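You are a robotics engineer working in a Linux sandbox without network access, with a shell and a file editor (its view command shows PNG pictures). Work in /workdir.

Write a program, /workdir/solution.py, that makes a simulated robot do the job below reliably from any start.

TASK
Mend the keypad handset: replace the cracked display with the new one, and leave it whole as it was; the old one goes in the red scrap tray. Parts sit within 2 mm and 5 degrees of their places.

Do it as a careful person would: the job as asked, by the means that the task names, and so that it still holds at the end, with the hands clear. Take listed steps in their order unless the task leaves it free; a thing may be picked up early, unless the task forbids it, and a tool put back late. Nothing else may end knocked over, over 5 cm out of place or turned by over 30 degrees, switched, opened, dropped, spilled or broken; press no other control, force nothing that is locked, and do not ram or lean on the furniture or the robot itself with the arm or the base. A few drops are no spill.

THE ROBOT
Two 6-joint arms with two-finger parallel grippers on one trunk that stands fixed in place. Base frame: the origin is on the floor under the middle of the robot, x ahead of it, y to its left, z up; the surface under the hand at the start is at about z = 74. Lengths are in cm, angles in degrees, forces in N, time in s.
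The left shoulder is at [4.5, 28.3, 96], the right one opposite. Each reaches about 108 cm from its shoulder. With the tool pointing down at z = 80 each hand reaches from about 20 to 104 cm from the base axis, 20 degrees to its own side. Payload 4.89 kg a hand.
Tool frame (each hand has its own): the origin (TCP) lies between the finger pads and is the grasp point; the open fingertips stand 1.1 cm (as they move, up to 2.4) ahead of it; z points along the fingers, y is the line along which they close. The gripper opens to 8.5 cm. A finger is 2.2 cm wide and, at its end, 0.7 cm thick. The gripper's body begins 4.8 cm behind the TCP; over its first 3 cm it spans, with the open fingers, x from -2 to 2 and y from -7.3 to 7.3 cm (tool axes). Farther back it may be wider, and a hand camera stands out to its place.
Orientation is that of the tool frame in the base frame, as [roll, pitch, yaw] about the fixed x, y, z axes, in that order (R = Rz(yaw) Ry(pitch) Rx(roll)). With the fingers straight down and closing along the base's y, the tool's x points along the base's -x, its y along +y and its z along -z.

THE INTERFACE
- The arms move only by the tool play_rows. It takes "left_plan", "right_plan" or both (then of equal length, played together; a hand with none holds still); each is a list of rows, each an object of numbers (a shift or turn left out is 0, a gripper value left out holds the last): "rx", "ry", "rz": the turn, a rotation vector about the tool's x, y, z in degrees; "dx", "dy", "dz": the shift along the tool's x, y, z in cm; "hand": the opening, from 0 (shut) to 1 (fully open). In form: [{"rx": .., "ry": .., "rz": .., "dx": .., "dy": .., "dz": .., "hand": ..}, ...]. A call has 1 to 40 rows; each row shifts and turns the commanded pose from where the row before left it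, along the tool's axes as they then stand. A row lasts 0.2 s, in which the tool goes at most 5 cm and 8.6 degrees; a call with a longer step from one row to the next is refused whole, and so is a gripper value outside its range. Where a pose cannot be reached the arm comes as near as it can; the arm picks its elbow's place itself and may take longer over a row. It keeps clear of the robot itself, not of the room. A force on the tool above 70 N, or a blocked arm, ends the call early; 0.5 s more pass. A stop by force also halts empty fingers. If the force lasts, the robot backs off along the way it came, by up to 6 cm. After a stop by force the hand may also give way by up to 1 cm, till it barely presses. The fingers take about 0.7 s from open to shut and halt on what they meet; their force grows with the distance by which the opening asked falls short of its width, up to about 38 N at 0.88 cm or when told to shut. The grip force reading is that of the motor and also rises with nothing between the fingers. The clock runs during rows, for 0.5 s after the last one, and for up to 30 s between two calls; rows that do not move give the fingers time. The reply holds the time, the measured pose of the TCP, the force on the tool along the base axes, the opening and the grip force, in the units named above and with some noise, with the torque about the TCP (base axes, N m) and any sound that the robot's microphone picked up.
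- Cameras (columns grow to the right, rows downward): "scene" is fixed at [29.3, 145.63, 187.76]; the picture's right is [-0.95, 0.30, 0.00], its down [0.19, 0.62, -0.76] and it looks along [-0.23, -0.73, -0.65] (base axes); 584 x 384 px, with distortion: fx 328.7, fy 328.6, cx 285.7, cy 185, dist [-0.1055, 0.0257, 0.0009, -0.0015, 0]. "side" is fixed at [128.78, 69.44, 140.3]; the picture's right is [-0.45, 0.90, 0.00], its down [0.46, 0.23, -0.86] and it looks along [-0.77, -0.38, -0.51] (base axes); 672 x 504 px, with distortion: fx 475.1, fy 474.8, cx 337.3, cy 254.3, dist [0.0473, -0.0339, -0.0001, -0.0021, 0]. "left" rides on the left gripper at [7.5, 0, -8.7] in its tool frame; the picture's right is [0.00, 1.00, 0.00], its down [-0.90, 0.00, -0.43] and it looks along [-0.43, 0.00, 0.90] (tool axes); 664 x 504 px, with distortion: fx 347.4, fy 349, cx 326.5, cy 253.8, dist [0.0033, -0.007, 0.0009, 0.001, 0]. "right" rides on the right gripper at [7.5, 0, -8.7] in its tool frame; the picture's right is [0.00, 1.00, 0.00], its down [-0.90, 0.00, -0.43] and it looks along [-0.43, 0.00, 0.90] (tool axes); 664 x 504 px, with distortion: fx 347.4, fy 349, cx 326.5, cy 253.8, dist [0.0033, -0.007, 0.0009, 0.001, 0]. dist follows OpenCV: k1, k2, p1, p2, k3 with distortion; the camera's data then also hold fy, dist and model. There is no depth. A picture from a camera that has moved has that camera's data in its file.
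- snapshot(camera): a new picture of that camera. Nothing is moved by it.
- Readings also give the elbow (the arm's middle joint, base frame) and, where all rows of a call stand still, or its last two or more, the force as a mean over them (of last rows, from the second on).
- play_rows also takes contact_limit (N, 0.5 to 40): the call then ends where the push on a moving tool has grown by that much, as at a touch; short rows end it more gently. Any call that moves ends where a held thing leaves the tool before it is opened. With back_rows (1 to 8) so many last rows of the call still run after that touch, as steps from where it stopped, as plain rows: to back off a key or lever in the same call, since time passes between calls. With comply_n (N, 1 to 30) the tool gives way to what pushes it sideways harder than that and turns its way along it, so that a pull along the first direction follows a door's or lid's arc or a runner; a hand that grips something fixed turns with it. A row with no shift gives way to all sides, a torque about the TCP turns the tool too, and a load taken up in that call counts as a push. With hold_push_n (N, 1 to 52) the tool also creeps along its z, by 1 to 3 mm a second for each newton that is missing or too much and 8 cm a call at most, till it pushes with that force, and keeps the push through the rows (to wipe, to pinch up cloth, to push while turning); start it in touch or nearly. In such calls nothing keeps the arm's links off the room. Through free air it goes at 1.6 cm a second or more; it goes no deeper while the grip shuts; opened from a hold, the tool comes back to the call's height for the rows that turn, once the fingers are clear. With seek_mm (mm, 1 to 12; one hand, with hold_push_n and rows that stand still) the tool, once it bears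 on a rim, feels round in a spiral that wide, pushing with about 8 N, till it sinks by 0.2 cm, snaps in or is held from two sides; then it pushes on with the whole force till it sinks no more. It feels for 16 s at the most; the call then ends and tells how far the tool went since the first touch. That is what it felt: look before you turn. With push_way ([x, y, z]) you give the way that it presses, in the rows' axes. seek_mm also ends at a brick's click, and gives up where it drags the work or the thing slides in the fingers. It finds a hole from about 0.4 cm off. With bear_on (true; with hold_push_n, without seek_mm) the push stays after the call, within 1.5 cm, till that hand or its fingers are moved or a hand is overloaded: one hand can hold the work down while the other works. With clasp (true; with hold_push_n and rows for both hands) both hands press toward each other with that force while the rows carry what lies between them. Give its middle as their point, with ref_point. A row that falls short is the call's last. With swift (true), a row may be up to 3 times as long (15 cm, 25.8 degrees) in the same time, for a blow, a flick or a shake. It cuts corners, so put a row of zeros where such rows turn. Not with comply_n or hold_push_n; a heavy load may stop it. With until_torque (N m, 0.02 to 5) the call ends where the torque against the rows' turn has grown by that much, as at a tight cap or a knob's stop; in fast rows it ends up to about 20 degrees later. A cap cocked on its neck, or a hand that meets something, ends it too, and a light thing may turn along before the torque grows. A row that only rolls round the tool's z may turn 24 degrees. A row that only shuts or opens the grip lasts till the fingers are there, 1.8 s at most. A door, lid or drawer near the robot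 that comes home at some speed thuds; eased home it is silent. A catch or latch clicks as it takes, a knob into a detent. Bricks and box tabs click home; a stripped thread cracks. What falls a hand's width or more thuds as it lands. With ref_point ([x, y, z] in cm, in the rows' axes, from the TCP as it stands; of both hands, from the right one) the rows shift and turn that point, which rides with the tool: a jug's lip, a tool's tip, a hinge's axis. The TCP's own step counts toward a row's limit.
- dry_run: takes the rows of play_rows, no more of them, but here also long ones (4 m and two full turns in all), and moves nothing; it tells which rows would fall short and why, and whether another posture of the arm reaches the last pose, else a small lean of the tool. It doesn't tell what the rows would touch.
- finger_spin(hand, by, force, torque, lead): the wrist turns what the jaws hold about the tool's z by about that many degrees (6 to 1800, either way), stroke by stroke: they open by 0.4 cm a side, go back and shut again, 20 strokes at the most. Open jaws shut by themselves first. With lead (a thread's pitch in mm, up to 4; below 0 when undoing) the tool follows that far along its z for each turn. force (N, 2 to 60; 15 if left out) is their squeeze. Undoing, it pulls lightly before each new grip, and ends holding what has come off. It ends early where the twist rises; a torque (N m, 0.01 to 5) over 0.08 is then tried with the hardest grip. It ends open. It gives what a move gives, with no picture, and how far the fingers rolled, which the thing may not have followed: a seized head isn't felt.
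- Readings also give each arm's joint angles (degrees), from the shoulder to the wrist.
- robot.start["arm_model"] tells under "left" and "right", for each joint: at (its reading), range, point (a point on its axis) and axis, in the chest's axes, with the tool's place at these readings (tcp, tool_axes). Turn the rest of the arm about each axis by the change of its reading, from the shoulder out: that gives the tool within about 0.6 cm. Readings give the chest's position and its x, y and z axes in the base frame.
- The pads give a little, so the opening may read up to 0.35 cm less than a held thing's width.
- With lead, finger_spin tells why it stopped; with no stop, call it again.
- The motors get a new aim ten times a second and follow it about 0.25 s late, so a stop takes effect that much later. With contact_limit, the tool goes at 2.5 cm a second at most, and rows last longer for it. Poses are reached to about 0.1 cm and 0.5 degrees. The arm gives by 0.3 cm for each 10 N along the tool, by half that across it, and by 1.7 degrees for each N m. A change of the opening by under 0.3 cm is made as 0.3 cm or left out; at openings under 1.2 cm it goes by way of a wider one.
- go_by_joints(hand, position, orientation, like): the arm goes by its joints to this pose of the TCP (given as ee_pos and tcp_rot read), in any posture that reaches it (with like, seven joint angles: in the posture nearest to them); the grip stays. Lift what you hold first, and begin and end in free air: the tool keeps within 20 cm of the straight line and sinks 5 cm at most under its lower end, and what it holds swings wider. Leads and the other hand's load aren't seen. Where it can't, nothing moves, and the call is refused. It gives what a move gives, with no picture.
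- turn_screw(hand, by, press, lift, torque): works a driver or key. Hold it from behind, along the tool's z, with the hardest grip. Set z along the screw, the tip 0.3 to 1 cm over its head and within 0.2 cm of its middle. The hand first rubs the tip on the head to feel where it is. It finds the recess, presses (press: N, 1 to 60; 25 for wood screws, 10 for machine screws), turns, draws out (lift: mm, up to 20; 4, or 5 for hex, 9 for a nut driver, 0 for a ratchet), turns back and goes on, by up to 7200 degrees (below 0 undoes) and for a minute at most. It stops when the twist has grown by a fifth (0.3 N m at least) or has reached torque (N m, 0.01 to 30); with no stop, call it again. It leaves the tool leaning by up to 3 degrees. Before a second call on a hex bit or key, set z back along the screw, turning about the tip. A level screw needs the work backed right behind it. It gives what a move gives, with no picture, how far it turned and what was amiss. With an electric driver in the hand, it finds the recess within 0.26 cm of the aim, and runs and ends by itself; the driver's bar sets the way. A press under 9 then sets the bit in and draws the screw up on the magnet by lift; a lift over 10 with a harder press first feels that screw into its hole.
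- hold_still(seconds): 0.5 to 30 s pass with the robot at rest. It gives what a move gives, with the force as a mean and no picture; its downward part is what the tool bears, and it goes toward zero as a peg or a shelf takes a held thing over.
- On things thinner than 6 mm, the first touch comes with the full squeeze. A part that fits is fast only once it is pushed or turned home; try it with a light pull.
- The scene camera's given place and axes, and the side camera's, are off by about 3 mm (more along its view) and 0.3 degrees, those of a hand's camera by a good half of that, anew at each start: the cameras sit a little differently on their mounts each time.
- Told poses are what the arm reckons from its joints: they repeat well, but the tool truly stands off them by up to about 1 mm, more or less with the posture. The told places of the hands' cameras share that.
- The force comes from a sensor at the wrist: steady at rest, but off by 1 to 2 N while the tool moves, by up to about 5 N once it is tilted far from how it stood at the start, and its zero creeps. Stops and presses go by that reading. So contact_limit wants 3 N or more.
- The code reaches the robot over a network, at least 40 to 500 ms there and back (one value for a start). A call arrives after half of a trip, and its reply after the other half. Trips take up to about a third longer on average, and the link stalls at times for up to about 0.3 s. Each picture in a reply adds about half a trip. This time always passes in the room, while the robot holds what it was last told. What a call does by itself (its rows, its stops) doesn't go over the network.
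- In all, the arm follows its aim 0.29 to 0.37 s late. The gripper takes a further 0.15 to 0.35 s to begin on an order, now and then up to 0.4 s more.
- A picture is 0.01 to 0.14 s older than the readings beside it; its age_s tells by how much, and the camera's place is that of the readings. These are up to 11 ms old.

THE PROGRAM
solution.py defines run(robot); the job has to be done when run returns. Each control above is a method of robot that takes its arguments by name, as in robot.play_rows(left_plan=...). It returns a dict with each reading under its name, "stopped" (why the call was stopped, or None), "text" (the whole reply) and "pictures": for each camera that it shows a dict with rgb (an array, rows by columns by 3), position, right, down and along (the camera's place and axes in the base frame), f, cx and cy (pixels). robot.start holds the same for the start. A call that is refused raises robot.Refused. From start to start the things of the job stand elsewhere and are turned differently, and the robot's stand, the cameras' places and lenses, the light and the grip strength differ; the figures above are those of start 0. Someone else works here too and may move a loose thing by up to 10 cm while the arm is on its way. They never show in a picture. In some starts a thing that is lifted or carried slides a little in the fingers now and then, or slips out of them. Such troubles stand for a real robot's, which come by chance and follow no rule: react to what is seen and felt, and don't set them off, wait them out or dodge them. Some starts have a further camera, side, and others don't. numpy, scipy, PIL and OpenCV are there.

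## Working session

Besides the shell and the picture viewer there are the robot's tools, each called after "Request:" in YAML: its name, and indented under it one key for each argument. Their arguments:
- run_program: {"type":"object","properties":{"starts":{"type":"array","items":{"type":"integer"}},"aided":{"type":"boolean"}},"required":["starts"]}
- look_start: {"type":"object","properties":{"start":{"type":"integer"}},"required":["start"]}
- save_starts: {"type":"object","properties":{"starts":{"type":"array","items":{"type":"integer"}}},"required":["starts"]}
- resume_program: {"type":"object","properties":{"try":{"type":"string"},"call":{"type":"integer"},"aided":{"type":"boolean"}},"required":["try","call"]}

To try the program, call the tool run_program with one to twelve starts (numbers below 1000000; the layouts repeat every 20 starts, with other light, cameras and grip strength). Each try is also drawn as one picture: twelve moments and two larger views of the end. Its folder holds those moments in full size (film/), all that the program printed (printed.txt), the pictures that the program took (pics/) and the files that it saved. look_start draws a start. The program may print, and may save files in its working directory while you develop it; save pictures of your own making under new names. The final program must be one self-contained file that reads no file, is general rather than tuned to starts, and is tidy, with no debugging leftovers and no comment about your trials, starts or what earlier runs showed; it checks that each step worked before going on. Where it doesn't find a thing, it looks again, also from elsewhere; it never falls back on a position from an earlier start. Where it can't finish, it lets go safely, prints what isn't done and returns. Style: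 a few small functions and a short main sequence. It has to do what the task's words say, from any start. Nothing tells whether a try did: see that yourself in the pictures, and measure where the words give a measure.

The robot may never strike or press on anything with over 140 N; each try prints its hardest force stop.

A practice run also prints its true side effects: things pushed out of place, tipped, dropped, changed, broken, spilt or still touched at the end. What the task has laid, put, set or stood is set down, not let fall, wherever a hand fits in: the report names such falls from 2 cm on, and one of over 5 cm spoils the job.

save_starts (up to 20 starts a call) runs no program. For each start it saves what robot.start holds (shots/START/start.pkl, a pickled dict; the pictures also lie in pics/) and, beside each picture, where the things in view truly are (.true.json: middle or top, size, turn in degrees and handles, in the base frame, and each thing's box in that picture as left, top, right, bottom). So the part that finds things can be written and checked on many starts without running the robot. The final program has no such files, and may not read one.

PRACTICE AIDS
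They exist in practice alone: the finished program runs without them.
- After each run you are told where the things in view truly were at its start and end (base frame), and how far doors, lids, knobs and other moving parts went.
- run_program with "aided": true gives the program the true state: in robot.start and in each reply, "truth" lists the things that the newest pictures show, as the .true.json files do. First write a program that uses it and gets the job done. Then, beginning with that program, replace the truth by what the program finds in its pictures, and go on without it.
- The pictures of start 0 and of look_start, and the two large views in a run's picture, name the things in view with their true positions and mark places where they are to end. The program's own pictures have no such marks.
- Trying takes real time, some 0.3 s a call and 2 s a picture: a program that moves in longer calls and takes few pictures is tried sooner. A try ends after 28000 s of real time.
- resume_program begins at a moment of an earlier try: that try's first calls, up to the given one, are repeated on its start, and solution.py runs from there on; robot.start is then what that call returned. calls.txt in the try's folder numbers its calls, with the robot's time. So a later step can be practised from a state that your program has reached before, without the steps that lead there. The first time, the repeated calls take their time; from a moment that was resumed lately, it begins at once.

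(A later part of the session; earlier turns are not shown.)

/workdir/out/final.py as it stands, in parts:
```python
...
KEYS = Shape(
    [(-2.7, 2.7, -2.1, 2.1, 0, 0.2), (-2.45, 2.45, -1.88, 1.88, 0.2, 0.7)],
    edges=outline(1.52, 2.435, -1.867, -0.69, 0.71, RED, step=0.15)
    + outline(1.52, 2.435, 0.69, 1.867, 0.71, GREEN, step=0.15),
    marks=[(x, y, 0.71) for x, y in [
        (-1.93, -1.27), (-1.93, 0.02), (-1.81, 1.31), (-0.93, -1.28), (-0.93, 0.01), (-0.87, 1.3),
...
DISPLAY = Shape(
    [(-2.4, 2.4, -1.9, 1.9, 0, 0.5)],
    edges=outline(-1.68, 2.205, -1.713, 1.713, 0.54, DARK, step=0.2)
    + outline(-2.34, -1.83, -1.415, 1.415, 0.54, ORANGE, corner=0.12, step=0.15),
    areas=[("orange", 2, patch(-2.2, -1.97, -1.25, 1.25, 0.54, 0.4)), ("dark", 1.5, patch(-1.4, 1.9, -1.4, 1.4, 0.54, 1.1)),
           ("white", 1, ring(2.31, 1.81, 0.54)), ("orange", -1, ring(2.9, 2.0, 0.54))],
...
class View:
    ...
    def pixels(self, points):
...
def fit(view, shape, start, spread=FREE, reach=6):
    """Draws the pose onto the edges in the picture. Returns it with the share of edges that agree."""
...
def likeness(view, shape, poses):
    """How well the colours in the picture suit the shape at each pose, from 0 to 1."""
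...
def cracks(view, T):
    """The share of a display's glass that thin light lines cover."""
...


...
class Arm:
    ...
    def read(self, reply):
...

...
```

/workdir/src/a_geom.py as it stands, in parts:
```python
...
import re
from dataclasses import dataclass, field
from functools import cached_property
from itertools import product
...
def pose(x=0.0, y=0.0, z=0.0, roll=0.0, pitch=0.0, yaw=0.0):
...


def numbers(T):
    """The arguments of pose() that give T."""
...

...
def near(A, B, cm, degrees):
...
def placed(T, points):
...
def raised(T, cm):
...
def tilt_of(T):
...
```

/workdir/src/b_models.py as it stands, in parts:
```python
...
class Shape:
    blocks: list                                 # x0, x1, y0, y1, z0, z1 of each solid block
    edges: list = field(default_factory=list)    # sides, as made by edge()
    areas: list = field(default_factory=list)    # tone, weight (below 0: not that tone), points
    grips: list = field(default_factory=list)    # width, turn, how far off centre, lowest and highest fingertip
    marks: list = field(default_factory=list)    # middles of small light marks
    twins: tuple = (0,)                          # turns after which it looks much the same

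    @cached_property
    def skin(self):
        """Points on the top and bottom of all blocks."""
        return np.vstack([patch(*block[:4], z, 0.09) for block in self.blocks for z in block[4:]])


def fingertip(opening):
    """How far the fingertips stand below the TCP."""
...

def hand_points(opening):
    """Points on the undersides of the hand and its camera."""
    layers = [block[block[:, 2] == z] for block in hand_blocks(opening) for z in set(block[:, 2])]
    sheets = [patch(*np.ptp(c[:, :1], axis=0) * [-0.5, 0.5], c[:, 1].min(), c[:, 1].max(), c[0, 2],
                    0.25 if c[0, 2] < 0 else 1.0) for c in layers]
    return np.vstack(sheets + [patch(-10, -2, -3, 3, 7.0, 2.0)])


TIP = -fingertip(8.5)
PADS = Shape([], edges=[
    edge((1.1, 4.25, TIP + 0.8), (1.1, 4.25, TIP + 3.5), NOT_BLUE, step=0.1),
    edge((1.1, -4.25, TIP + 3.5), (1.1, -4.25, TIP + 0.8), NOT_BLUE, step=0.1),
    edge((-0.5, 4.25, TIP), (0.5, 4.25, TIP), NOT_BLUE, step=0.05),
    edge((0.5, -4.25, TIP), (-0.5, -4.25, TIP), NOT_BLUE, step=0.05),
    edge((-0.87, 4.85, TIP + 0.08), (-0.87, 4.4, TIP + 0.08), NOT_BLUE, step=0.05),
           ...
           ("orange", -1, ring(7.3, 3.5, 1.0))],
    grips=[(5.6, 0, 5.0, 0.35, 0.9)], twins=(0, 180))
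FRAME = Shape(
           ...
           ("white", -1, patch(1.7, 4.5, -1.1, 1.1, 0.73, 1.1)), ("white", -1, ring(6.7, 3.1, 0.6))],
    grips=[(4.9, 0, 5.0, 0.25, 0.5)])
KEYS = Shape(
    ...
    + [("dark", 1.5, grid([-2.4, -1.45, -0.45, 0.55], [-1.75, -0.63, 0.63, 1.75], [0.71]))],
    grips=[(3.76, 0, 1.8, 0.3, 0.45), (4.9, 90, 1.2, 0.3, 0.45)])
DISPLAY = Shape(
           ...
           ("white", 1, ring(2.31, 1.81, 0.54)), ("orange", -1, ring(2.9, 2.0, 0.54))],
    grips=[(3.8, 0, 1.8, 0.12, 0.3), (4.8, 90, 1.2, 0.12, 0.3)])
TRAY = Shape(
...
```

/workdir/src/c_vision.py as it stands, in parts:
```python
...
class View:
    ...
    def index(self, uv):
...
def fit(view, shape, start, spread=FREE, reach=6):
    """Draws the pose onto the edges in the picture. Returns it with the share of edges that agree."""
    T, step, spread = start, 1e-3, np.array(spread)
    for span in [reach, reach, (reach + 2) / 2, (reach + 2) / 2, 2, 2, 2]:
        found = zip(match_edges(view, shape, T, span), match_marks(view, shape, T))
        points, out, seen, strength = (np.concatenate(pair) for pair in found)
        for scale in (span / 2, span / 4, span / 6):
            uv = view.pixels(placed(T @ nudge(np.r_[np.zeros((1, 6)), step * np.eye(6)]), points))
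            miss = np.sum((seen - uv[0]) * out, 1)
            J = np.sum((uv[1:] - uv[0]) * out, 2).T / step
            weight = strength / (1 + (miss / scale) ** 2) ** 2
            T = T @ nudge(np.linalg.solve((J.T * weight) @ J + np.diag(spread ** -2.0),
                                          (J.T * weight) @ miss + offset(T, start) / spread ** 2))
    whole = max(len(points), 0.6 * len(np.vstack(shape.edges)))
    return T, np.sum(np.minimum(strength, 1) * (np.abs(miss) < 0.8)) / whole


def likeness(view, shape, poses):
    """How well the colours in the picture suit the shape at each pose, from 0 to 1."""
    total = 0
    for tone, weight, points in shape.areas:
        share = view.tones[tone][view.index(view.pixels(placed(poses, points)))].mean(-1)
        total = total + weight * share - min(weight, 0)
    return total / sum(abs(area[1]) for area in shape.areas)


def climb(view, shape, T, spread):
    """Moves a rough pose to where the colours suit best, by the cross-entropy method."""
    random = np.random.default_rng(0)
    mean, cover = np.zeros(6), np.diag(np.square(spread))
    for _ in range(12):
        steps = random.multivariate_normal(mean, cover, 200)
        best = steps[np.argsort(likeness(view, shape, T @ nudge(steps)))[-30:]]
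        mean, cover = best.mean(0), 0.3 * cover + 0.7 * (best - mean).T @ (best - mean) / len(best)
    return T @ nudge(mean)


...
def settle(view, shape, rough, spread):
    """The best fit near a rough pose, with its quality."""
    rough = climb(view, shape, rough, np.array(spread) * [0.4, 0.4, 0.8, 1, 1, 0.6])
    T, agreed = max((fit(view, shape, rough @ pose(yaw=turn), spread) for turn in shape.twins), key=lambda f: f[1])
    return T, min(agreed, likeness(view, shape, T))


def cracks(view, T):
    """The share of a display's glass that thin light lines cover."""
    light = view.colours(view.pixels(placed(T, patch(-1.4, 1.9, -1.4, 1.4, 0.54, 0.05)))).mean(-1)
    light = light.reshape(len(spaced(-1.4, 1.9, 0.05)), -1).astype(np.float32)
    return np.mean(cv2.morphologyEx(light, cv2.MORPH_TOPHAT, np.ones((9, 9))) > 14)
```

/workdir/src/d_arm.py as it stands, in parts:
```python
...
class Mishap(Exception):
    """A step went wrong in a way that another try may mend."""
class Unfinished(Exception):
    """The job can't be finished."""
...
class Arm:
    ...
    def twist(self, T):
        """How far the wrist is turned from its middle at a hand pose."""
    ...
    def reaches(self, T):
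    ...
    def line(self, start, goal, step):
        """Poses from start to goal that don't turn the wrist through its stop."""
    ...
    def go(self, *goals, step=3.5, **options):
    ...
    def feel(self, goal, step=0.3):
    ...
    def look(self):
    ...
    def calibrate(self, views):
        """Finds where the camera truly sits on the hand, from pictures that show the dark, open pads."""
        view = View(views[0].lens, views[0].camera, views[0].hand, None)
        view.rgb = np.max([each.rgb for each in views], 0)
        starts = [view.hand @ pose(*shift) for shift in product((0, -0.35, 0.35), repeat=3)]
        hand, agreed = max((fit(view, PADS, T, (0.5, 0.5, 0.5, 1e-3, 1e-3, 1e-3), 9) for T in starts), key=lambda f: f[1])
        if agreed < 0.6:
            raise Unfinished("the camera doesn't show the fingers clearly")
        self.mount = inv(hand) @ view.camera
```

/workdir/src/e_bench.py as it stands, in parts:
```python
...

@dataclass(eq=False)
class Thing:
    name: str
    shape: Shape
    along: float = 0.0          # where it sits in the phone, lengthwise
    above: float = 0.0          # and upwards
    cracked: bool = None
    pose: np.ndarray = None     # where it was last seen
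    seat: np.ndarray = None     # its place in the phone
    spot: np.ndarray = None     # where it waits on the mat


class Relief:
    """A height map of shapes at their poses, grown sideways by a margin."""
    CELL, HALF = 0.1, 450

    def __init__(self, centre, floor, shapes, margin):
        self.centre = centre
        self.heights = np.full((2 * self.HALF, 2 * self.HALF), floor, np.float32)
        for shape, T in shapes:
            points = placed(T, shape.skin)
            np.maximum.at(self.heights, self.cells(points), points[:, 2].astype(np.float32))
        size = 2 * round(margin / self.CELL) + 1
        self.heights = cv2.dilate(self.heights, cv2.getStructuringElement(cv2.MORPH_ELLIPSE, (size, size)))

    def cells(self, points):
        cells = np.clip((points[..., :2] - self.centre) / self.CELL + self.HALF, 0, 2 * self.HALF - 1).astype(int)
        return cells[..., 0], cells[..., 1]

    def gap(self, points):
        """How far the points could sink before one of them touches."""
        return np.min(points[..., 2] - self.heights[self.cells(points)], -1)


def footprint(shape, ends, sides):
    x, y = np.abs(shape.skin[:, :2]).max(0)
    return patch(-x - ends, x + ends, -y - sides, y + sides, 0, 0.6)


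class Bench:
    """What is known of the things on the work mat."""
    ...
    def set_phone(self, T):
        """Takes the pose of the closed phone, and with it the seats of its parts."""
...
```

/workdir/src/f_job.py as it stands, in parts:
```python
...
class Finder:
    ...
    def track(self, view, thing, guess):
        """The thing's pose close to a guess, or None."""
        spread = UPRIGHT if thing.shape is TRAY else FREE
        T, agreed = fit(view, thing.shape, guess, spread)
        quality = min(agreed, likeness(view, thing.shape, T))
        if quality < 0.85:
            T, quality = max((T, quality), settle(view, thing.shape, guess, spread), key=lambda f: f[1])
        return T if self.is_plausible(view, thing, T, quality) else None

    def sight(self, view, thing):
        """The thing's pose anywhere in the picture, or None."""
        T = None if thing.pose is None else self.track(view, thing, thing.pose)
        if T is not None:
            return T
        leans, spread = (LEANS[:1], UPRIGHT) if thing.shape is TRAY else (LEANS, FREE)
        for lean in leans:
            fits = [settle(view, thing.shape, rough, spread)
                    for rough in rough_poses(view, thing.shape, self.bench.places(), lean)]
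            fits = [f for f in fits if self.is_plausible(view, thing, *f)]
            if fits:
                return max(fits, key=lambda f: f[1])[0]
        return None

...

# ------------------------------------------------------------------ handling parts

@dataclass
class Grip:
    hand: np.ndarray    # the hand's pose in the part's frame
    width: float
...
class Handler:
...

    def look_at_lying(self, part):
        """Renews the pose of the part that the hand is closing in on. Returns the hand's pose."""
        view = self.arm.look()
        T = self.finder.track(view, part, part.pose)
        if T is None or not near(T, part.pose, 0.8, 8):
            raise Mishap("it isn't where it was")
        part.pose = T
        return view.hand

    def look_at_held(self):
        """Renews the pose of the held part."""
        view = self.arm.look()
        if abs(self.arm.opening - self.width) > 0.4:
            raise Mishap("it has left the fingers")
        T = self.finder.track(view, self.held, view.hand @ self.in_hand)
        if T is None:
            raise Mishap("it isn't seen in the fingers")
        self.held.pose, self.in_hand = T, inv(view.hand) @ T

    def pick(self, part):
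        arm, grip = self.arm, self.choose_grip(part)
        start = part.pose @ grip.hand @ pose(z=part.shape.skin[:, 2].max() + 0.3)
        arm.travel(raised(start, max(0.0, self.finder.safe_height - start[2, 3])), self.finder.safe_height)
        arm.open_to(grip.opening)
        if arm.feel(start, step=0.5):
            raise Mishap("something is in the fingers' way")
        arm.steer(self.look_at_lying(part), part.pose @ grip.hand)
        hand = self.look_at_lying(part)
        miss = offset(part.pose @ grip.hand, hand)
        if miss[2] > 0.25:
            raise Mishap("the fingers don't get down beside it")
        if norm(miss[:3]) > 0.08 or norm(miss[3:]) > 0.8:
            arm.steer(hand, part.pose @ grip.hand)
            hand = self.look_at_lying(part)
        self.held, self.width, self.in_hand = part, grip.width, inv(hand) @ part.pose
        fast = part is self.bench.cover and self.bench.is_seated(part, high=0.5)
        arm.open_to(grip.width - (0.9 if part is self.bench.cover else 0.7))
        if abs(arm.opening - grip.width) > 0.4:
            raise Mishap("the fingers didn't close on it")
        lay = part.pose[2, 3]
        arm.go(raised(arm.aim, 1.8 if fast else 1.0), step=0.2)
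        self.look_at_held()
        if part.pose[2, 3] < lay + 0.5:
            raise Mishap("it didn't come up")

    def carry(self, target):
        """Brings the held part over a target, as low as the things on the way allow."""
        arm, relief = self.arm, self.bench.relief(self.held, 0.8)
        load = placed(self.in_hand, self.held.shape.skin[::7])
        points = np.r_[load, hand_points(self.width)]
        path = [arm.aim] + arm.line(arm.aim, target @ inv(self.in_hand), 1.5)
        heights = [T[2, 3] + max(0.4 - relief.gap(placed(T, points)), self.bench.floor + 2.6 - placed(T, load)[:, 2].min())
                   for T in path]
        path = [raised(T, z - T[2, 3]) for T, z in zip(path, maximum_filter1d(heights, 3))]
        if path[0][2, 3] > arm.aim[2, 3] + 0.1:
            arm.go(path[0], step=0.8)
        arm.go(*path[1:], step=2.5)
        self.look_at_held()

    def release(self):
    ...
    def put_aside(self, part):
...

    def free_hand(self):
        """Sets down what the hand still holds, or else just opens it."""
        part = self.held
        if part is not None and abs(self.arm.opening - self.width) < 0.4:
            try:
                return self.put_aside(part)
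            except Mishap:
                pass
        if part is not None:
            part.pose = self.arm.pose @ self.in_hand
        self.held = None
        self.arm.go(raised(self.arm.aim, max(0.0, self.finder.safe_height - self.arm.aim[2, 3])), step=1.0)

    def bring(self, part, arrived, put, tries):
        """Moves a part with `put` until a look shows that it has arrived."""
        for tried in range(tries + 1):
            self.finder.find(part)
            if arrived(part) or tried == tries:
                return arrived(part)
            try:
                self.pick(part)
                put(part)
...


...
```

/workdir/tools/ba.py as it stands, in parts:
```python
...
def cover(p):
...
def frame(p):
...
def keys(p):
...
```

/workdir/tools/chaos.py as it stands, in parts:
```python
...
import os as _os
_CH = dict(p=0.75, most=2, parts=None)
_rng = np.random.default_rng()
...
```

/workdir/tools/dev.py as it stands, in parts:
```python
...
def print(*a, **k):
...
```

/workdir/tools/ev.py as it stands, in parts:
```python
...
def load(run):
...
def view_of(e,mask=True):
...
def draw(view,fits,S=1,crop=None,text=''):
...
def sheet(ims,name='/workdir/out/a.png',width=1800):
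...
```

Request:
run_program:
  starts: [5,22]
  aided: true

```text
start 5: the program ran to its end; ended at 74 s after 81 calls; force stops 0; side effects: none; picture: runs/015_start5/film.png
truly, at the start (base frame, cm): new display middle [45.3, 4.6, 75.8], turned -113.0 degrees; inner frame middle [63.8, 7.6, 78.1], turned -135.0 degrees; key mat middle [61.8, 9.6, 78.7], turned -135.0 degrees; phone body middle [63.9, 7.6, 77.4], turned -135.0 degrees; front cover middle [63.9, 7.6, 78.2], turned -135.0 degrees; cracked display middle [66.0, 5.4, 77.9], turned -135.0 degrees; keypad scrap top [52.0, -5.6, 74.6], turned 56.0 degrees; red scrap tray middle [52.0, -5.6, 75.3], turned 56.0 degrees; leaflet middle [82.2, -13.0, 87.3], turned -138.0 degrees; display rest middle [45.3, 4.6, 74.9], turned -113.0 degrees; black charger middle [81.9, 39.9, 75.0], turned -40.0 degrees
truly, at the end (base frame, cm): new display middle [45.3, 4.6, 75.8], turned -113.0 degrees; inner frame middle [63.8, 7.6, 78.1], turned -135.0 degrees; key mat middle [61.8, 9.6, 78.7], turned -135.0 degrees; phone body middle [63.9, 7.6, 77.4], turned -135.0 degrees; front cover middle [63.9, 7.6, 78.2], turned -135.0 degrees; cracked display middle [66.0, 5.4, 77.9], turned -135.0 degrees; keypad scrap top [52.0, -5.6, 74.6], turned 56.0 degrees; display rest middle [45.3, 4.6, 74.9], turned -113.0 degrees; red scrap tray middle [52.0, -5.6, 75.3], turned 56.0 degrees; leaflet middle [82.2, -13.0, 87.3], turned -138.0 degrees
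truly, parts that move: brown mailer right inner wall turns from 90 (shut) to 0 (open) degrees: 0 at the start, 0 to 0 on the way, 0 at the end; brown mailer right wall top turns from 90 (shut) to 0 (open) degrees: 0 at the start, 0 to 0 on the way, 0 at the end
calls 81 pictures 40 time 74.3

start 22: the program ran to its end; ended at 74 s after 81 calls; force stops 0; side effects: none; picture: runs/015_start22/film.png
truly, at the start (base frame, cm): new display middle [42.8, 3.6, 75.8], turned -106.0 degrees; inner frame middle [63.8, 7.6, 78.1], turned -135.0 degrees; key mat middle [61.8, 9.6, 78.7], turned -135.0 degrees; phone body middle [63.9, 7.6, 77.4], turned -135.0 degrees; front cover middle [63.9, 7.6, 78.2], turned -135.0 degrees; cracked display middle [66.0, 5.4, 77.9], turned -135.0 degrees; keypad scrap top [60.3, -5.9, 74.6], turned -59.0 degrees; red scrap tray middle [60.3, -5.9, 75.3], turned -59.0 degrees; black charger middle [81.9, 39.9, 75.0], turned -40.0 degrees; display rest middle [42.8, 3.6, 74.9], turned -106.0 degrees; brown mailer right inner wall middle [90.5, 46.3, 74.1], turned to 0.0 degrees (shut 90.0, open 0.0); boxed phone middle [92.5, 29.1, 74.8], turned -47.0 degrees; brown mailer right wall top middle [93.0, 48.8, 74.1], turned to 0.0 degrees (shut 90.0, open 0.0); leaflet middle [88.0, -12.7, 87.3], turned -140.0 degrees; brown mailer right outer wall middle [95.6, 51.4, 74.1], turned to -0.0 degrees (shut 90.0, open 0.0); brown mailer right front ear middle [90.4, 58.2, 74.1], turned to -0.0 degrees (shut 90.0, open 0.0)
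truly, at the end (base frame, cm): new display middle [42.8, 3.6, 75.8], turned -106.0 degrees; inner frame middle [63.8, 7.6, 78.1], turned -135.0 degrees; key mat middle [61.8, 9.6, 78.7], turned -135.0 degrees; phone body middle [63.9, 7.6, 77.4], turned -135.0 degrees; front cover middle [63.9, 7.6, 78.2], turned -135.0 degrees; cracked display middle [66.0, 5.4, 77.9], turned -135.0 degrees; keypad scrap top [60.3, -5.9, 74.6], turned -59.0 degrees; display rest middle [42.8, 3.6, 74.9], turned -106.0 degrees; red scrap tray middle [60.3, -5.9, 75.3], turned -59.0 degrees
truly, parts that move: brown mailer right inner wall turns from 90 (shut) to 0 (open) degrees: 0 at the start, 0 to 0 on the way, 0 at the end; brown mailer right wall top turns from 90 (shut) to 0 (open) degrees: 0 at the start, 0 to 0 on the way, 0 at the end; brown mailer right outer wall turns from 90 (shut) to 0 (open) degrees: -0 at the start, -0 to -0 on the way, -0 at the end; brown mailer right front ear turns from 90 (shut) to 0 (open) degrees: -0 at the start, -0 to -0 on the way, -0 at the end; brown mailer right back ear turns from 90 (shut) to 0 (open) degrees: 0 at the start, 0 to 0 on the way, 0 at the end
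calls 81 pictures 40 time 74.3
```

```bash
cd /workdir; cp out/a.png out/k.png; cat > /tmp/t.py <<'E'
exec(open('/workdir/tools/ev.py').read())
ims=[]
for r in ('015_start5','015_start22'):
    log=load(r); P=[T for e in log[:8] for n,T in e['fits'] if n=='new display'][-1]
    for i,e in enumerate(log):
        if e['tag']: continue
        v=view_of(e); c=v.pixels(P[:3,3]).astype(int); T,q=fit(v,DISPLAY,P)
        ims.append(draw(v,[],0.8,(max(0,c[0]-85),max(0,c[1]-85),c[0]+85,c[1]+85),text='%d %.2f/%.2f'%(i,q,likeness(v,DISPLAY,T))))
ims.append(cv2.resize(cv2.imread('out/k.png'),None,fx=.5,fy=.5))
sheet(ims,width=1640)
E
python /tmp/t.py
```

```text
(no output)
```

View /workdir/out/a.png

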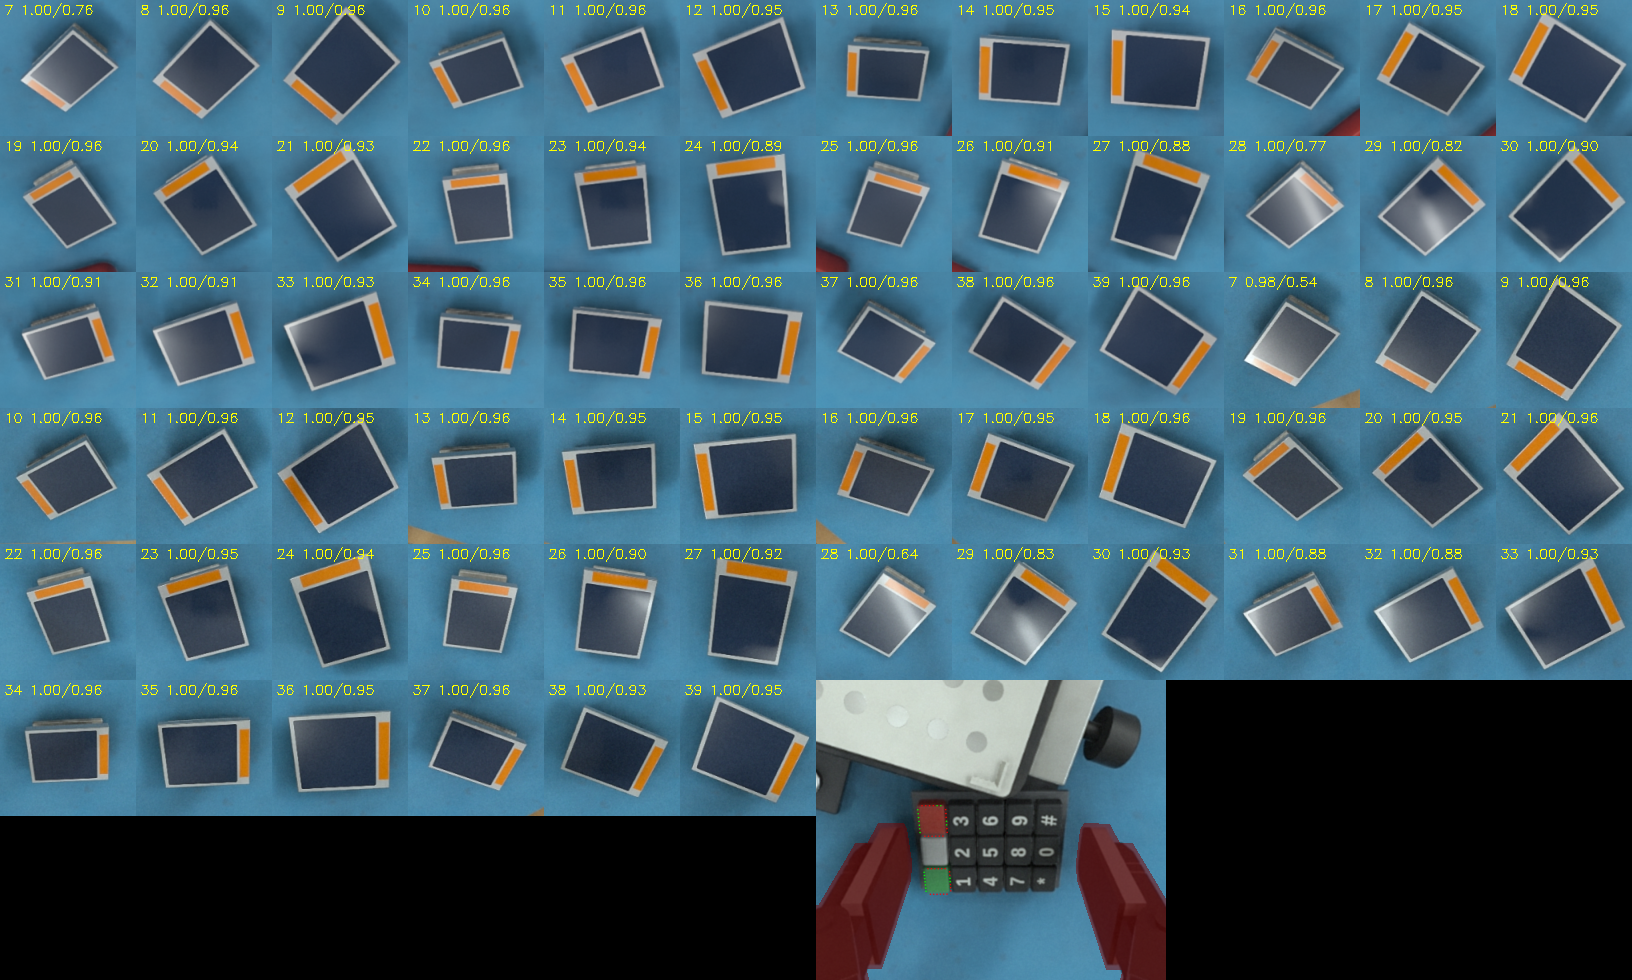

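```bash
cd /workdir; cat > /tmp/t.py <<'E'
exec(open('/workdir/tools/ev.py').read())
for r in ('015_start5','015_start22'):
    log=load(r); P=[T for e in log[:8] for n,T in e['fits'] if n=='new display'][-1]
    print(np.array([cracks(view_of(e),fit(view_of(e),DISPLAY,P)[0]) for e in log if not e['tag']]))
log=load('014_start0'); e=log[27]; v=view_of(e); T0=log[26]['fits'][0][1]
T,q=fit(v,KEYS,T0); ims=[draw(v,[(KEYS,T)],5,(235,240,410,375))]
log=load('013_start6'); e=log[81]; ims.append(draw(view_of(e),e['fits'],5,(230,235,420,385)))
sheet(ims,width=1900)
E
python /tmp/t.py
```

```text
[0. 0. 0. 0. 0. 0. 0. 0. 0. 0. 0. 0. 0. 0. 0. 0. 0. 0. 0. 0. 0. 0. 0. 0. 0. 0. 0. 0. 0. 0. 0. 0. 0.]
[0.   0.   0.   0.   0.   0.   0.   0.   0.   0.   0.   0.   0.   0.   0.   0.   0.   0.   0.   0.01 0.   0.01 0.   0.   0.01 0.01 0.01 0.   0.   0.   0.   0.   0.  ]
```

View /workdir/out/a.png

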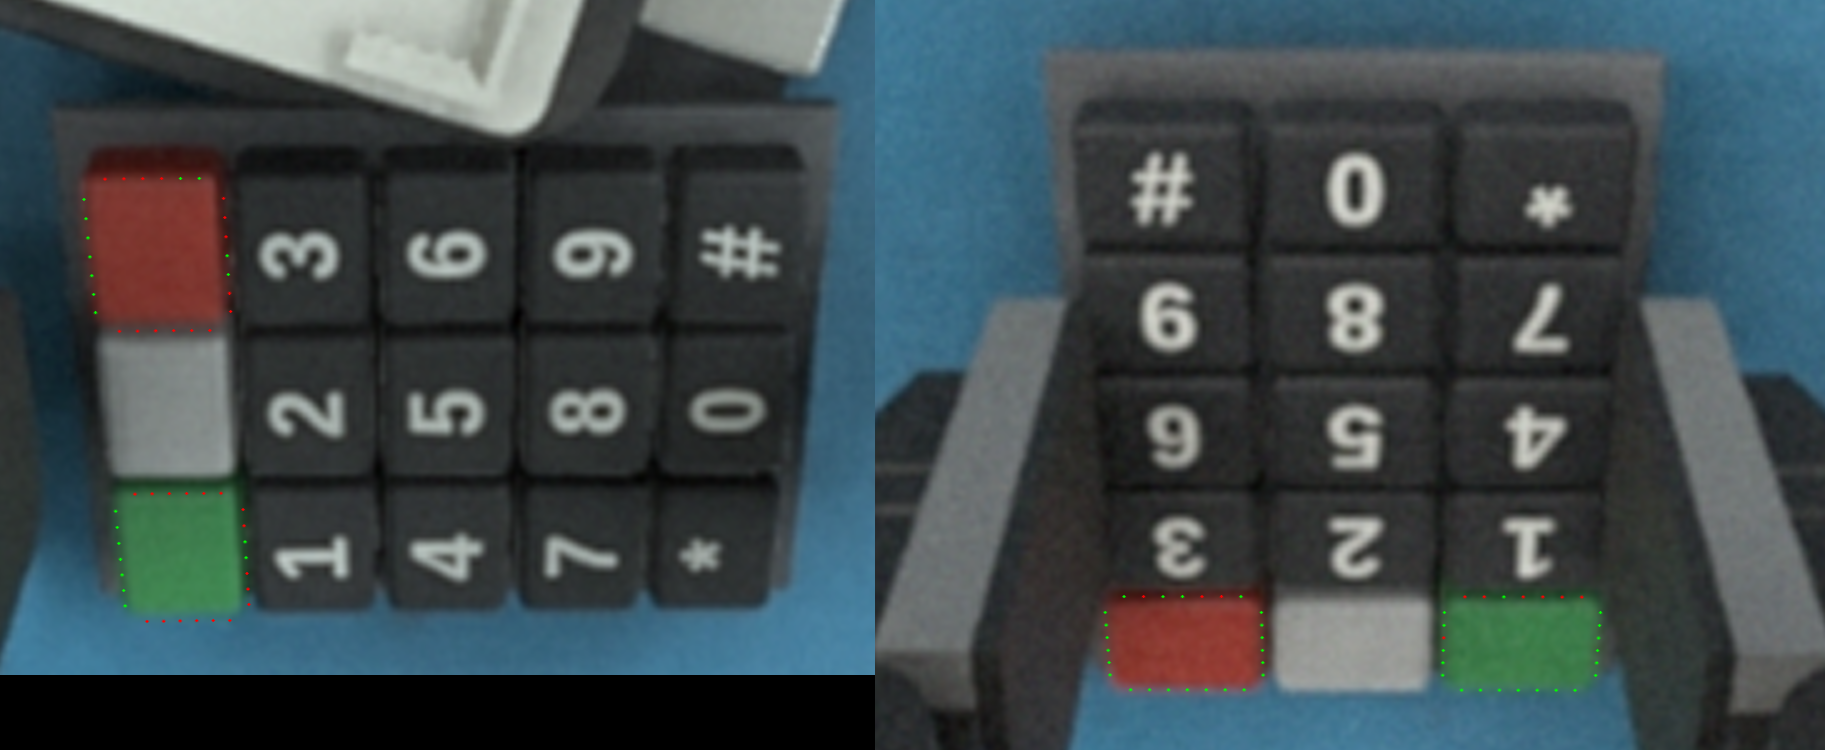

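```bash
cd /workdir; python - <<'E'
def sub(f,a,b):
    s=open(f).read(); assert s.count(a)>=1,(f,a); open(f,'w').write(s.replace(a,b,1))
def between(f,a,b,new):
    s=open(f).read(); i=s.index(a); j=s.index(b,i) if b else len(s); open(f,'w').write(s[:i]+new+s[j:])
G='src/a_geom.py'; M='src/b_models.py'; V='src/c_vision.py'; A='src/d_arm.py'; B='src/e_bench.py'; J='src/f_job.py'
sub(G,'from dataclasses','from contextlib import suppress\nfrom dataclasses')
sub(M,'# width, turn, how far off centre, lowest and highest fingertip','# pose at the fingertips, width, leeway lengthwise and upwards')
sub(M,'grips=[(5.6, 0, 5.0, 0.35, 0.9)], twins=(0, 180))','grips=[(pose(z=0.35), 5.6, 5.0, 0.55)] + [(pose(3.1, y, 0.35), 1.12, 0.4, 0.4) for y in (-2.24, 2.24)],\n    twins=(0, 180))')
sub(M,'grips=[(4.9, 0, 5.0, 0.25, 0.5)])','grips=[(pose(z=0.25), 4.9, 5.0, 0.25)] + [(pose(3.1, y, 0.2), 0.81, 0.4, 0.25) for y in (-2.05, 2.05)])')
sub(M,'grips=[(3.76, 0, 1.8, 0.3, 0.45), (4.9, 90, 1.2, 0.3, 0.45)])','grips=[(pose(z=0.3), 3.76, 1.8, 0.15), (pose(z=0.3, yaw=90), 4.9, 1.2, 0.15)])')
sub(M,'grips=[(3.8, 0, 1.8, 0.12, 0.3), (4.8, 90, 1.2, 0.12, 0.3)])','grips=[(pose(z=0.12), 3.8, 1.8, 0.18), (pose(z=0.12, yaw=90), 4.8, 1.2, 0.18)])')
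between(V,'    whole = max(len(points)','\n\ndef likeness','''    close = np.abs(miss) < max(0.8, 0.05 * view.lens["f"] / norm(view.camera[:3, 3] - T[:3, 3]))
    return T, np.sum(np.minimum(strength, 1) * close) / max(len(points), 0.6 * len(np.vstack(shape.edges)))
''')
sub(V,'def climb(','''def rated_fit(view, shape, start, spread):
    """A fit with its quality, from 0 to 1. Colours count less than edges, since glare can spoil them."""
    T, agreed = fit(view, shape, start, spread)
    return T, agreed * likeness(view, shape, T) ** (1 / 3)


def best_of(fits):
    return max(fits, key=lambda found: found[1])


def climb(''')
between(V,'    T, agreed = max((fit(view, shape, rough','\n\ndef cracks','''    return best_of(rated_fit(view, shape, rough @ pose(yaw=turn), spread) for turn in shape.twins)
''')
sub(A,'max((fit(view, PADS, T, (0.5, 0.5, 0.5, 1e-3, 1e-3, 1e-3), 9) for T in starts), key=lambda f: f[1])','best_of(fit(view, PADS, T, (0.5, 0.5, 0.5, 1e-3, 1e-3, 1e-3), 9) for T in starts)')
between(J,'        T, agreed = fit(view, thing.shape, guess','        return T if','''        T, quality = rated_fit(view, thing.shape, guess, spread)
        if quality < 0.85:
            T, quality = best_of([(T, quality), settle(view, thing.shape, guess, spread)])
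''')
sub(J,'max(fits, key=lambda f: f[1])[0]','best_of(fits)[0]')
between(J,'@dataclass\nclass Grip','    def look_at_lying','''@dataclass
class Grip:
    hand: np.ndarray    # the hand's pose in the part's frame
    width: float
    opening: float


def possible_grips(shape):
    """All grips on a shape, each with how awkward it is and how much higher it may be taken."""
    for n, (middle, width, reach, leeway) in enumerate(shape.grips):
        for slack, turn, shift, pitch in product((1.2, 0.6), (0, 180), np.linspace(-reach, reach, 9), PITCHES):
            tips = middle @ pose(yaw=turn) @ pose(shift, 0, 0.6 * abs(np.sin(np.radians(pitch))), pitch=pitch)
            cost = abs(shift) + abs(pitch) / 8 + 2 * (slack < 1) + 3 * bool(n or turn)
            yield cost, leeway, Grip(tips @ pose(z=fingertip(width)), width, width + slack)


class Handler:
    def __init__(self, arm, bench, finder):
        self.arm, self.bench, self.finder = arm, bench, finder
        self.held = self.width = self.in_hand = None
        self.failed = []    # hand poses from which a part couldn't be picked up

    def choose_grip(self, part):
        """The plainest grip for which the fingers find room."""
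        relief, options = self.bench.relief(part, 0.1), []
        for cost, leeway, grip in possible_grips(part.shape):
            hand = part.pose @ grip.hand
            if tilt_of(hand) < 45 and self.arm.reaches(hand):
                lacking = max(0.0, 0.06 - relief.gap(placed(hand, closing_points(grip.width, grip.opening))))
                cost += tilt_of(hand) / 15 + 5 * lacking + 100 * max(0.0, lacking - leeway)
                cost += 6 * sum(near(hand, other, 2.0, 20) for other in self.failed)
                grip.hand = inv(part.pose) @ raised(hand, min(lacking, leeway))
                options.append((grip, -cost))
        if not options:
            raise Unfinished(f"the {part.name} lies so that the hand can't take it")
        return best_of(options)[0]

''')
sub(J,'# ------------------------------------------------------------------ handling parts\n','# ------------------------------------------------------------------ handling parts\n\nPITCHES = (0, 15, -15, 30, -30, 50, -50)\n\n')
sub(M,'def hand_points(','@cache\ndef hand_points(')
sub(M,'TIP = -fingertip','''@cache
def closing_points(width, opening):
    """The same while the fingers come down with this opening and close to this width."""
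    return np.r_[hand_points(width), hand_points(opening), hand_points(opening) + [0, 0, 1.0]]


TIP = -fingertip''')
sub(G,'import cached_property','import cache, cached_property')
between(J,'    def look_at_held','    def pick','''    def holds(self):
        return self.held is not None and abs(self.arm.opening - self.width) < 0.4

    def look_at_held(self):
        """Renews the pose of the held part, which may have slid in the fingers."""
        view = self.arm.look()
        if not self.holds():
            raise Mishap("it has left the fingers")
        T = self.finder.track(view, self.held, view.hand @ self.in_hand)
        if T is not None:
            self.in_hand = inv(view.hand) @ T
        self.held.pose = view.hand @ self.in_hand

''')
sub(J,'''        start = part.pose @ grip.hand @''','''        self.failed.append(part.pose @ grip.hand)
        start = part.pose @ grip.hand @''')
sub(J,'''        if abs(arm.opening - grip.width) > 0.4:''','''        if not self.holds():''')
sub(J,'''        lay = part.pose[2, 3]
''','''        self.failed, lay = [], part.pose[2, 3]
''')
between(J,'    def carry','        heights =','''    def route(self, target):
        """Hand poses that bring the held part to a target. It goes lengthwise, which keeps it from tumbling if it slips."""
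        arm, ends = self.arm, (self.held.pose, target)
        way, goal = target[:2, 3] - self.held.pose[:2, 3], target @ inv(self.in_hand)
        routes = [[arm.aim, *(pose(*T[:3, 3], yaw=np.degrees(np.arctan2(*way[::-1])) + turn) @ inv(self.in_hand) for T in ends), goal]
                  for turn in (0, 180) if norm(way) > 3]
        routes = [route for route in routes if all(map(arm.reaches, route[1:3]))] or [[arm.aim, goal]]
        stops = min(routes, key=lambda route: np.abs(np.diff([arm.twist(T) for T in route])).sum())
        return [arm.aim] + [T for a, b in zip(stops, stops[1:]) for T in arm.line(a, b, 1.5)]

    def carry(self, target):
        """Brings the held part over a target, as low as the things on the way allow."""
        arm, relief, path = self.arm, self.bench.relief(self.held, 0.8), self.route(target)
        load = placed(self.in_hand, self.held.shape.skin[::7])
        points = np.r_[load, hand_points(self.width)]
''')
between(J,'    def free_hand','    def bring','''    def free_hand(self):
        """Lays down what the hand still holds, on a free place if it can, and draws the hand up."""
        arm = self.arm
        if self.holds():
            with suppress(Mishap, Unfinished):
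                self.put_aside(self.held)
        if self.holds():
            with suppress(Mishap):
                arm.feel(raised(arm.aim, -10))
            self.release()
        if self.held is not None:
            self.held.pose, self.held = arm.pose @ self.in_hand, None
        arm.go(raised(arm.aim, max(0.0, self.finder.safe_height - arm.aim[2, 3])), step=1.0)

''')
sub('tools/chaos.py',"parts=None","parts=None")
E
tools/build.sh tools/chaos.py; cat > /tmp/t.py <<'E'
exec(open('/workdir/tools/ev.py').read())
import time
b=Bench(); b.set_phone(pose(60,4,77.6,yaw=-45))
class A:
    shoulder=np.array([4.5,28.3]); bearing=Arm.bearing; twist=Arm.twist; reaches=Arm.reaches
h=Handler(A(),b,None); b.cover.pose=b.keys.pose=None
for p in (pose(1.2,5.48,-3,-14,-1,1),pose(3,11,-3.4),pose()):
    b.frame.pose=b.phone@p; t=time.time(); g=h.choose_grip(b.frame); print(numbers(g.hand),g.width,g.opening,time.time()-t)
E
python /tmp/t.py; python --version
```

```text
994 out/final.py
[ 3.5   1.99  2.8  -0.    0.    0.  ] 0.81 1.4100000000000001 0.1376943588256836
[0.   0.   2.28 0.   0.   0.  ] 4.9 6.1000000000000005 0.11469435691833496
[0.   0.   2.28 0.   0.   0.  ] 4.9 6.1000000000000005 0.11210894584655762
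Python 3.13.15
```

Request:
run_program:
  starts: [0,8,5,1]
  aided: true

```text
start 0: the program ran to its end; ended at 170 s after 115 calls; force stops 0; side effects: none; picture: runs/016_start0/film.png
truly, at the start (base frame, cm): new display middle [47.0, 4.7, 75.8], turned -105.0 degrees; inner frame middle [60.3, 4.1, 78.1], turned -135.0 degrees; key mat middle [58.3, 6.1, 78.7], turned -135.0 degrees; phone body middle [60.3, 4.0, 77.4], turned -135.0 degrees; front cover middle [60.3, 4.0, 78.2], turned -135.0 degrees; cracked display middle [62.4, 1.9, 77.9], turned -135.0 degrees; keypad scrap top [49.6, -9.1, 74.6], turned 142.0 degrees; red scrap tray middle [49.6, -9.1, 75.3], turned 142.0 degrees; display rest middle [47.0, 4.7, 74.9], turned -105.0 degrees; leaflet middle [87.2, -11.4, 87.3], turned -132.0 degrees; black charger middle [78.3, 36.3, 75.0], turned -40.0 degrees
truly, at the end (base frame, cm): new display middle [47.0, 4.7, 75.8], turned -105.0 degrees; inner frame middle [60.3, 4.0, 78.1], turned -135.0 degrees; key mat middle [58.6, 10.1, 77.5], turned 148.0 degrees; phone body middle [60.3, 4.0, 77.4], turned -135.0 degrees; front cover middle [64.5, 23.9, 74.8], turned -135.0 degrees; cracked display middle [62.4, 1.9, 77.9], turned -135.0 degrees; keypad scrap top [49.6, -9.1, 74.6], turned 142.0 degrees; display rest middle [47.0, 4.7, 74.9], turned -105.0 degrees; red scrap tray middle [49.6, -9.1, 75.3], turned 142.0 degrees
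truly, parts that move: brown mailer right inner wall turns from 90 (shut) to 0 (open) degrees: 0 at the start, 0 to 0 on the way, 0 at the end; brown mailer right wall top turns from 90 (shut) to 0 (open) degrees: 0 at the start, 0 to 0 on the way, 0 at the end; brown mailer right outer wall turns from 90 (shut) to 0 (open) degrees: -0 at the start, -0 to -0 on the way, -0 at the end; brown mailer right front ear turns from 90 (shut) to 0 (open) degrees: -0 at the start, -0 to -0 on the way, -0 at the end; brown mailer right back ear turns from 90 (shut) to 0 (open) degrees: 0 at the start, 0 to 0 on the way, 0 at the end
front cover: simulated slip
front cover: simulated slip
key mat: simulated slip
Not done: the key mat isn't to be seen.
calls 115 pictures 38 time 170.2

start 8: the program ran to its end; ended at 687 s after 523 calls; force stops 0; side effects: none; picture: runs/016_start8/film.png
truly, at the start (base frame, cm): new display middle [52.0, 2.3, 75.8], turned -127.0 degrees; inner frame middle [67.4, 11.1, 78.1], turned -135.0 degrees; key mat middle [65.3, 13.1, 78.7], turned -135.0 degrees; phone body middle [67.4, 11.1, 77.4], turned -135.0 degrees; front cover middle [67.4, 11.1, 78.2], turned -135.0 degrees; cracked display middle [69.5, 9.0, 77.9], turned -135.0 degrees; keypad scrap top [65.5, -1.1, 74.6], turned 38.0 degrees; red scrap tray middle [65.5, -1.1, 75.3], turned 38.0 degrees; display rest middle [52.0, 2.3, 74.9], turned -127.0 degrees; leaflet middle [87.9, -9.8, 87.3], turned -129.0 degrees; black charger middle [85.4, 43.4, 75.0], turned -40.0 degrees
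truly, at the end (base frame, cm): new display middle [69.5, 9.0, 77.9], turned -135.0 degrees; inner frame middle [67.4, 11.1, 78.1], turned -135.0 degrees; key mat middle [65.3, 13.1, 78.7], turned -135.0 degrees; phone body middle [67.4, 11.1, 77.4], turned -135.0 degrees; front cover middle [67.4, 11.1, 78.2], turned -135.0 degrees; cracked display middle [65.6, -1.1, 74.8], turned -142.0 degrees; keypad scrap top [65.5, -1.2, 74.6], turned 38.0 degrees; red scrap tray middle [65.5, -1.2, 75.3], turned 38.0 degrees; display rest middle [52.0, 2.3, 74.9], turned -127.0 degrees; leaflet middle [87.9, -9.8, 87.3], turned -129.0 degrees; boxed phone middle [96.0, 32.6, 74.8], turned -47.0 degrees; black charger middle [85.4, 43.4, 75.0], turned -40.0 degrees
truly, parts that move: brown mailer right inner wall turns from 90 (shut) to 0 (open) degrees: 0 at the start, 0 to 0 on the way, 0 at the end; brown mailer right wall top turns from 90 (shut) to 0 (open) degrees: 0 at the start, 0 to 0 on the way, 0 at the end; brown mailer right outer wall turns from 90 (shut) to 0 (open) degrees: -0 at the start, -0 to -0 on the way, -0 at the end; brown mailer right front ear turns from 90 (shut) to 0 (open) degrees: -0 at the start, -0 to -0 on the way, -0 at the end; brown mailer right back ear turns from 90 (shut) to 0 (open) degrees: 0 at the start, 0 to 0 on the way, 0 at the end
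front cover: simulated slip
front cover: simulated slip
key mat: stopped in row 6 (left hand): the held thing left the tool; the commanded pose is now the measured one
inner frame: simulated slip
inner frame: simulated slip
new display: simulated slip
new display: simulated slip
inner frame: simulated slip
inner frame: stopped in row 1 (left hand): the held thing left the tool; the commanded pose is now the measured one
front cover: simulated slip
front cover: simulated slip
The handset is mended.
calls 523 pictures 162 time 687.4

start 5: the program ran to its end; ended at 141 s after 99 calls; force stops 0; side effects: none; picture: runs/016_start5/film.png
truly, at the start (base frame, cm): new display middle [45.3, 4.6, 75.8], turned -113.0 degrees; inner frame middle [63.8, 7.6, 78.1], turned -135.0 degrees; key mat middle [61.8, 9.6, 78.7], turned -135.0 degrees; phone body middle [63.9, 7.6, 77.4], turned -135.0 degrees; front cover middle [63.9, 7.6, 78.2], turned -135.0 degrees; cracked display middle [66.0, 5.4, 77.9], turned -135.0 degrees; keypad scrap top [52.0, -5.6, 74.6], turned 56.0 degrees; red scrap tray middle [52.0, -5.6, 75.3], turned 56.0 degrees; leaflet middle [82.2, -13.0, 87.3], turned -138.0 degrees; display rest middle [45.3, 4.6, 74.9], turned -113.0 degrees; black charger middle [81.9, 39.9, 75.0], turned -40.0 degrees
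truly, at the end (base frame, cm): new display middle [45.3, 4.6, 75.8], turned -113.0 degrees; inner frame middle [63.8, 7.6, 78.1], turned -135.0 degrees; key mat middle [62.1, 13.8, 77.5], turned 152.0 degrees; phone body middle [63.9, 7.6, 77.4], turned -135.0 degrees; front cover middle [68.1, 27.3, 74.8], turned -135.0 degrees; cracked display middle [66.0, 5.4, 77.9], turned -135.0 degrees; keypad scrap top [52.0, -5.6, 74.6], turned 56.0 degrees; display rest middle [45.3, 4.6, 74.9], turned -113.0 degrees; red scrap tray middle [52.0, -5.6, 75.3], turned 56.0 degrees
truly, parts that move: brown mailer right inner wall turns from 90 (shut) to 0 (open) degrees: 0 at the start, 0 to 0 on the way, 0 at the end; brown mailer right wall top turns from 90 (shut) to 0 (open) degrees: 0 at the start, 0 to 0 on the way, 0 at the end; brown mailer right outer wall turns from 90 (shut) to 0 (open) degrees: -0 at the start, -0 to -0 on the way, -0 at the end; brown mailer right front ear turns from 90 (shut) to 0 (open) degrees: -0 at the start, -0 to -0 on the way, -0 at the end; brown mailer right back ear turns from 90 (shut) to 0 (open) degrees: 0 at the start, 0 to 0 on the way, 0 at the end
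front cover: simulated slip
key mat: simulated slip
Not done: the key mat isn't to be seen.
calls 99 pictures 35 time 140.6

start 1: the program ran to its end; ended at 456 s after 279 calls; force stops 0; side effects: none; picture: runs/016_start1/film.png
truly, at the start (base frame, cm): new display middle [44.3, 4.2, 75.8], turned -160.0 degrees; inner frame middle [56.7, 0.5, 78.1], turned -135.0 degrees; key mat middle [54.7, 2.5, 78.7], turned -135.0 degrees; phone body middle [56.8, 0.5, 77.4], turned -135.0 degrees; front cover middle [56.8, 0.5, 78.2], turned -135.0 degrees; cracked display middle [58.9, -1.6, 77.9], turned -135.0 degrees; keypad scrap top [43.3, -13.9, 74.6], turned 46.0 degrees; leaflet middle [83.9, -13.8, 87.3], turned -141.0 degrees; display rest middle [44.3, 4.2, 74.9], turned -160.0 degrees; red scrap tray middle [43.3, -13.9, 75.3], turned 46.0 degrees; black charger middle [74.8, 32.8, 75.0], turned -40.0 degrees
truly, at the end (base frame, cm): new display middle [50.6, -2.0, 74.7], turned 63.0 degrees; inner frame middle [66.6, 6.1, 74.6], turned -135.0 degrees; key mat middle [55.4, 14.6, 74.5], turned -135.0 degrees; phone body middle [56.8, 0.5, 77.4], turned -135.0 degrees; front cover middle [61.0, 20.3, 74.8], turned -134.0 degrees; cracked display middle [43.3, -14.1, 74.8], turned -44.0 degrees; keypad scrap top [43.3, -14.0, 74.6], turned 46.0 degrees; display rest middle [44.3, 4.2, 74.9], turned -160.0 degrees; red scrap tray middle [43.3, -14.0, 75.3], turned 46.0 degrees
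truly, parts that move: brown mailer right inner wall turns from 90 (shut) to 0 (open) degrees: 0 at the start, 0 to 0 on the way, 0 at the end; brown mailer right wall top turns from 90 (shut) to 0 (open) degrees: 0 at the start, 0 to 0 on the way, 0 at the end; brown mailer right outer wall turns from 90 (shut) to 0 (open) degrees: -0 at the start, -0 to -0 on the way, -0 at the end; brown mailer right front ear turns from 90 (shut) to 0 (open) degrees: -0 at the start, -0 to -0 on the way, -0 at the end; brown mailer right back ear turns from 90 (shut) to 0 (open) degrees: 0 at the start, 0 to 0 on the way, 0 at the end; brown mailer right lid wing turns from 90 (shut) to 0 (open) degrees: 0 at the start, 0 to 0 on the way, 0 at the end
front cover: simulated slip
front cover: the fingers don't get down beside it
front cover: the fingers don't get down beside it
key mat: simulated slip
inner frame: simulated slip
inner frame: simulated slip
cracked display: simulated slip
cracked display: simulated slip
new display: simulated slip
Not done: the new display isn't to be seen.
calls 279 pictures 86 time 455.7
```

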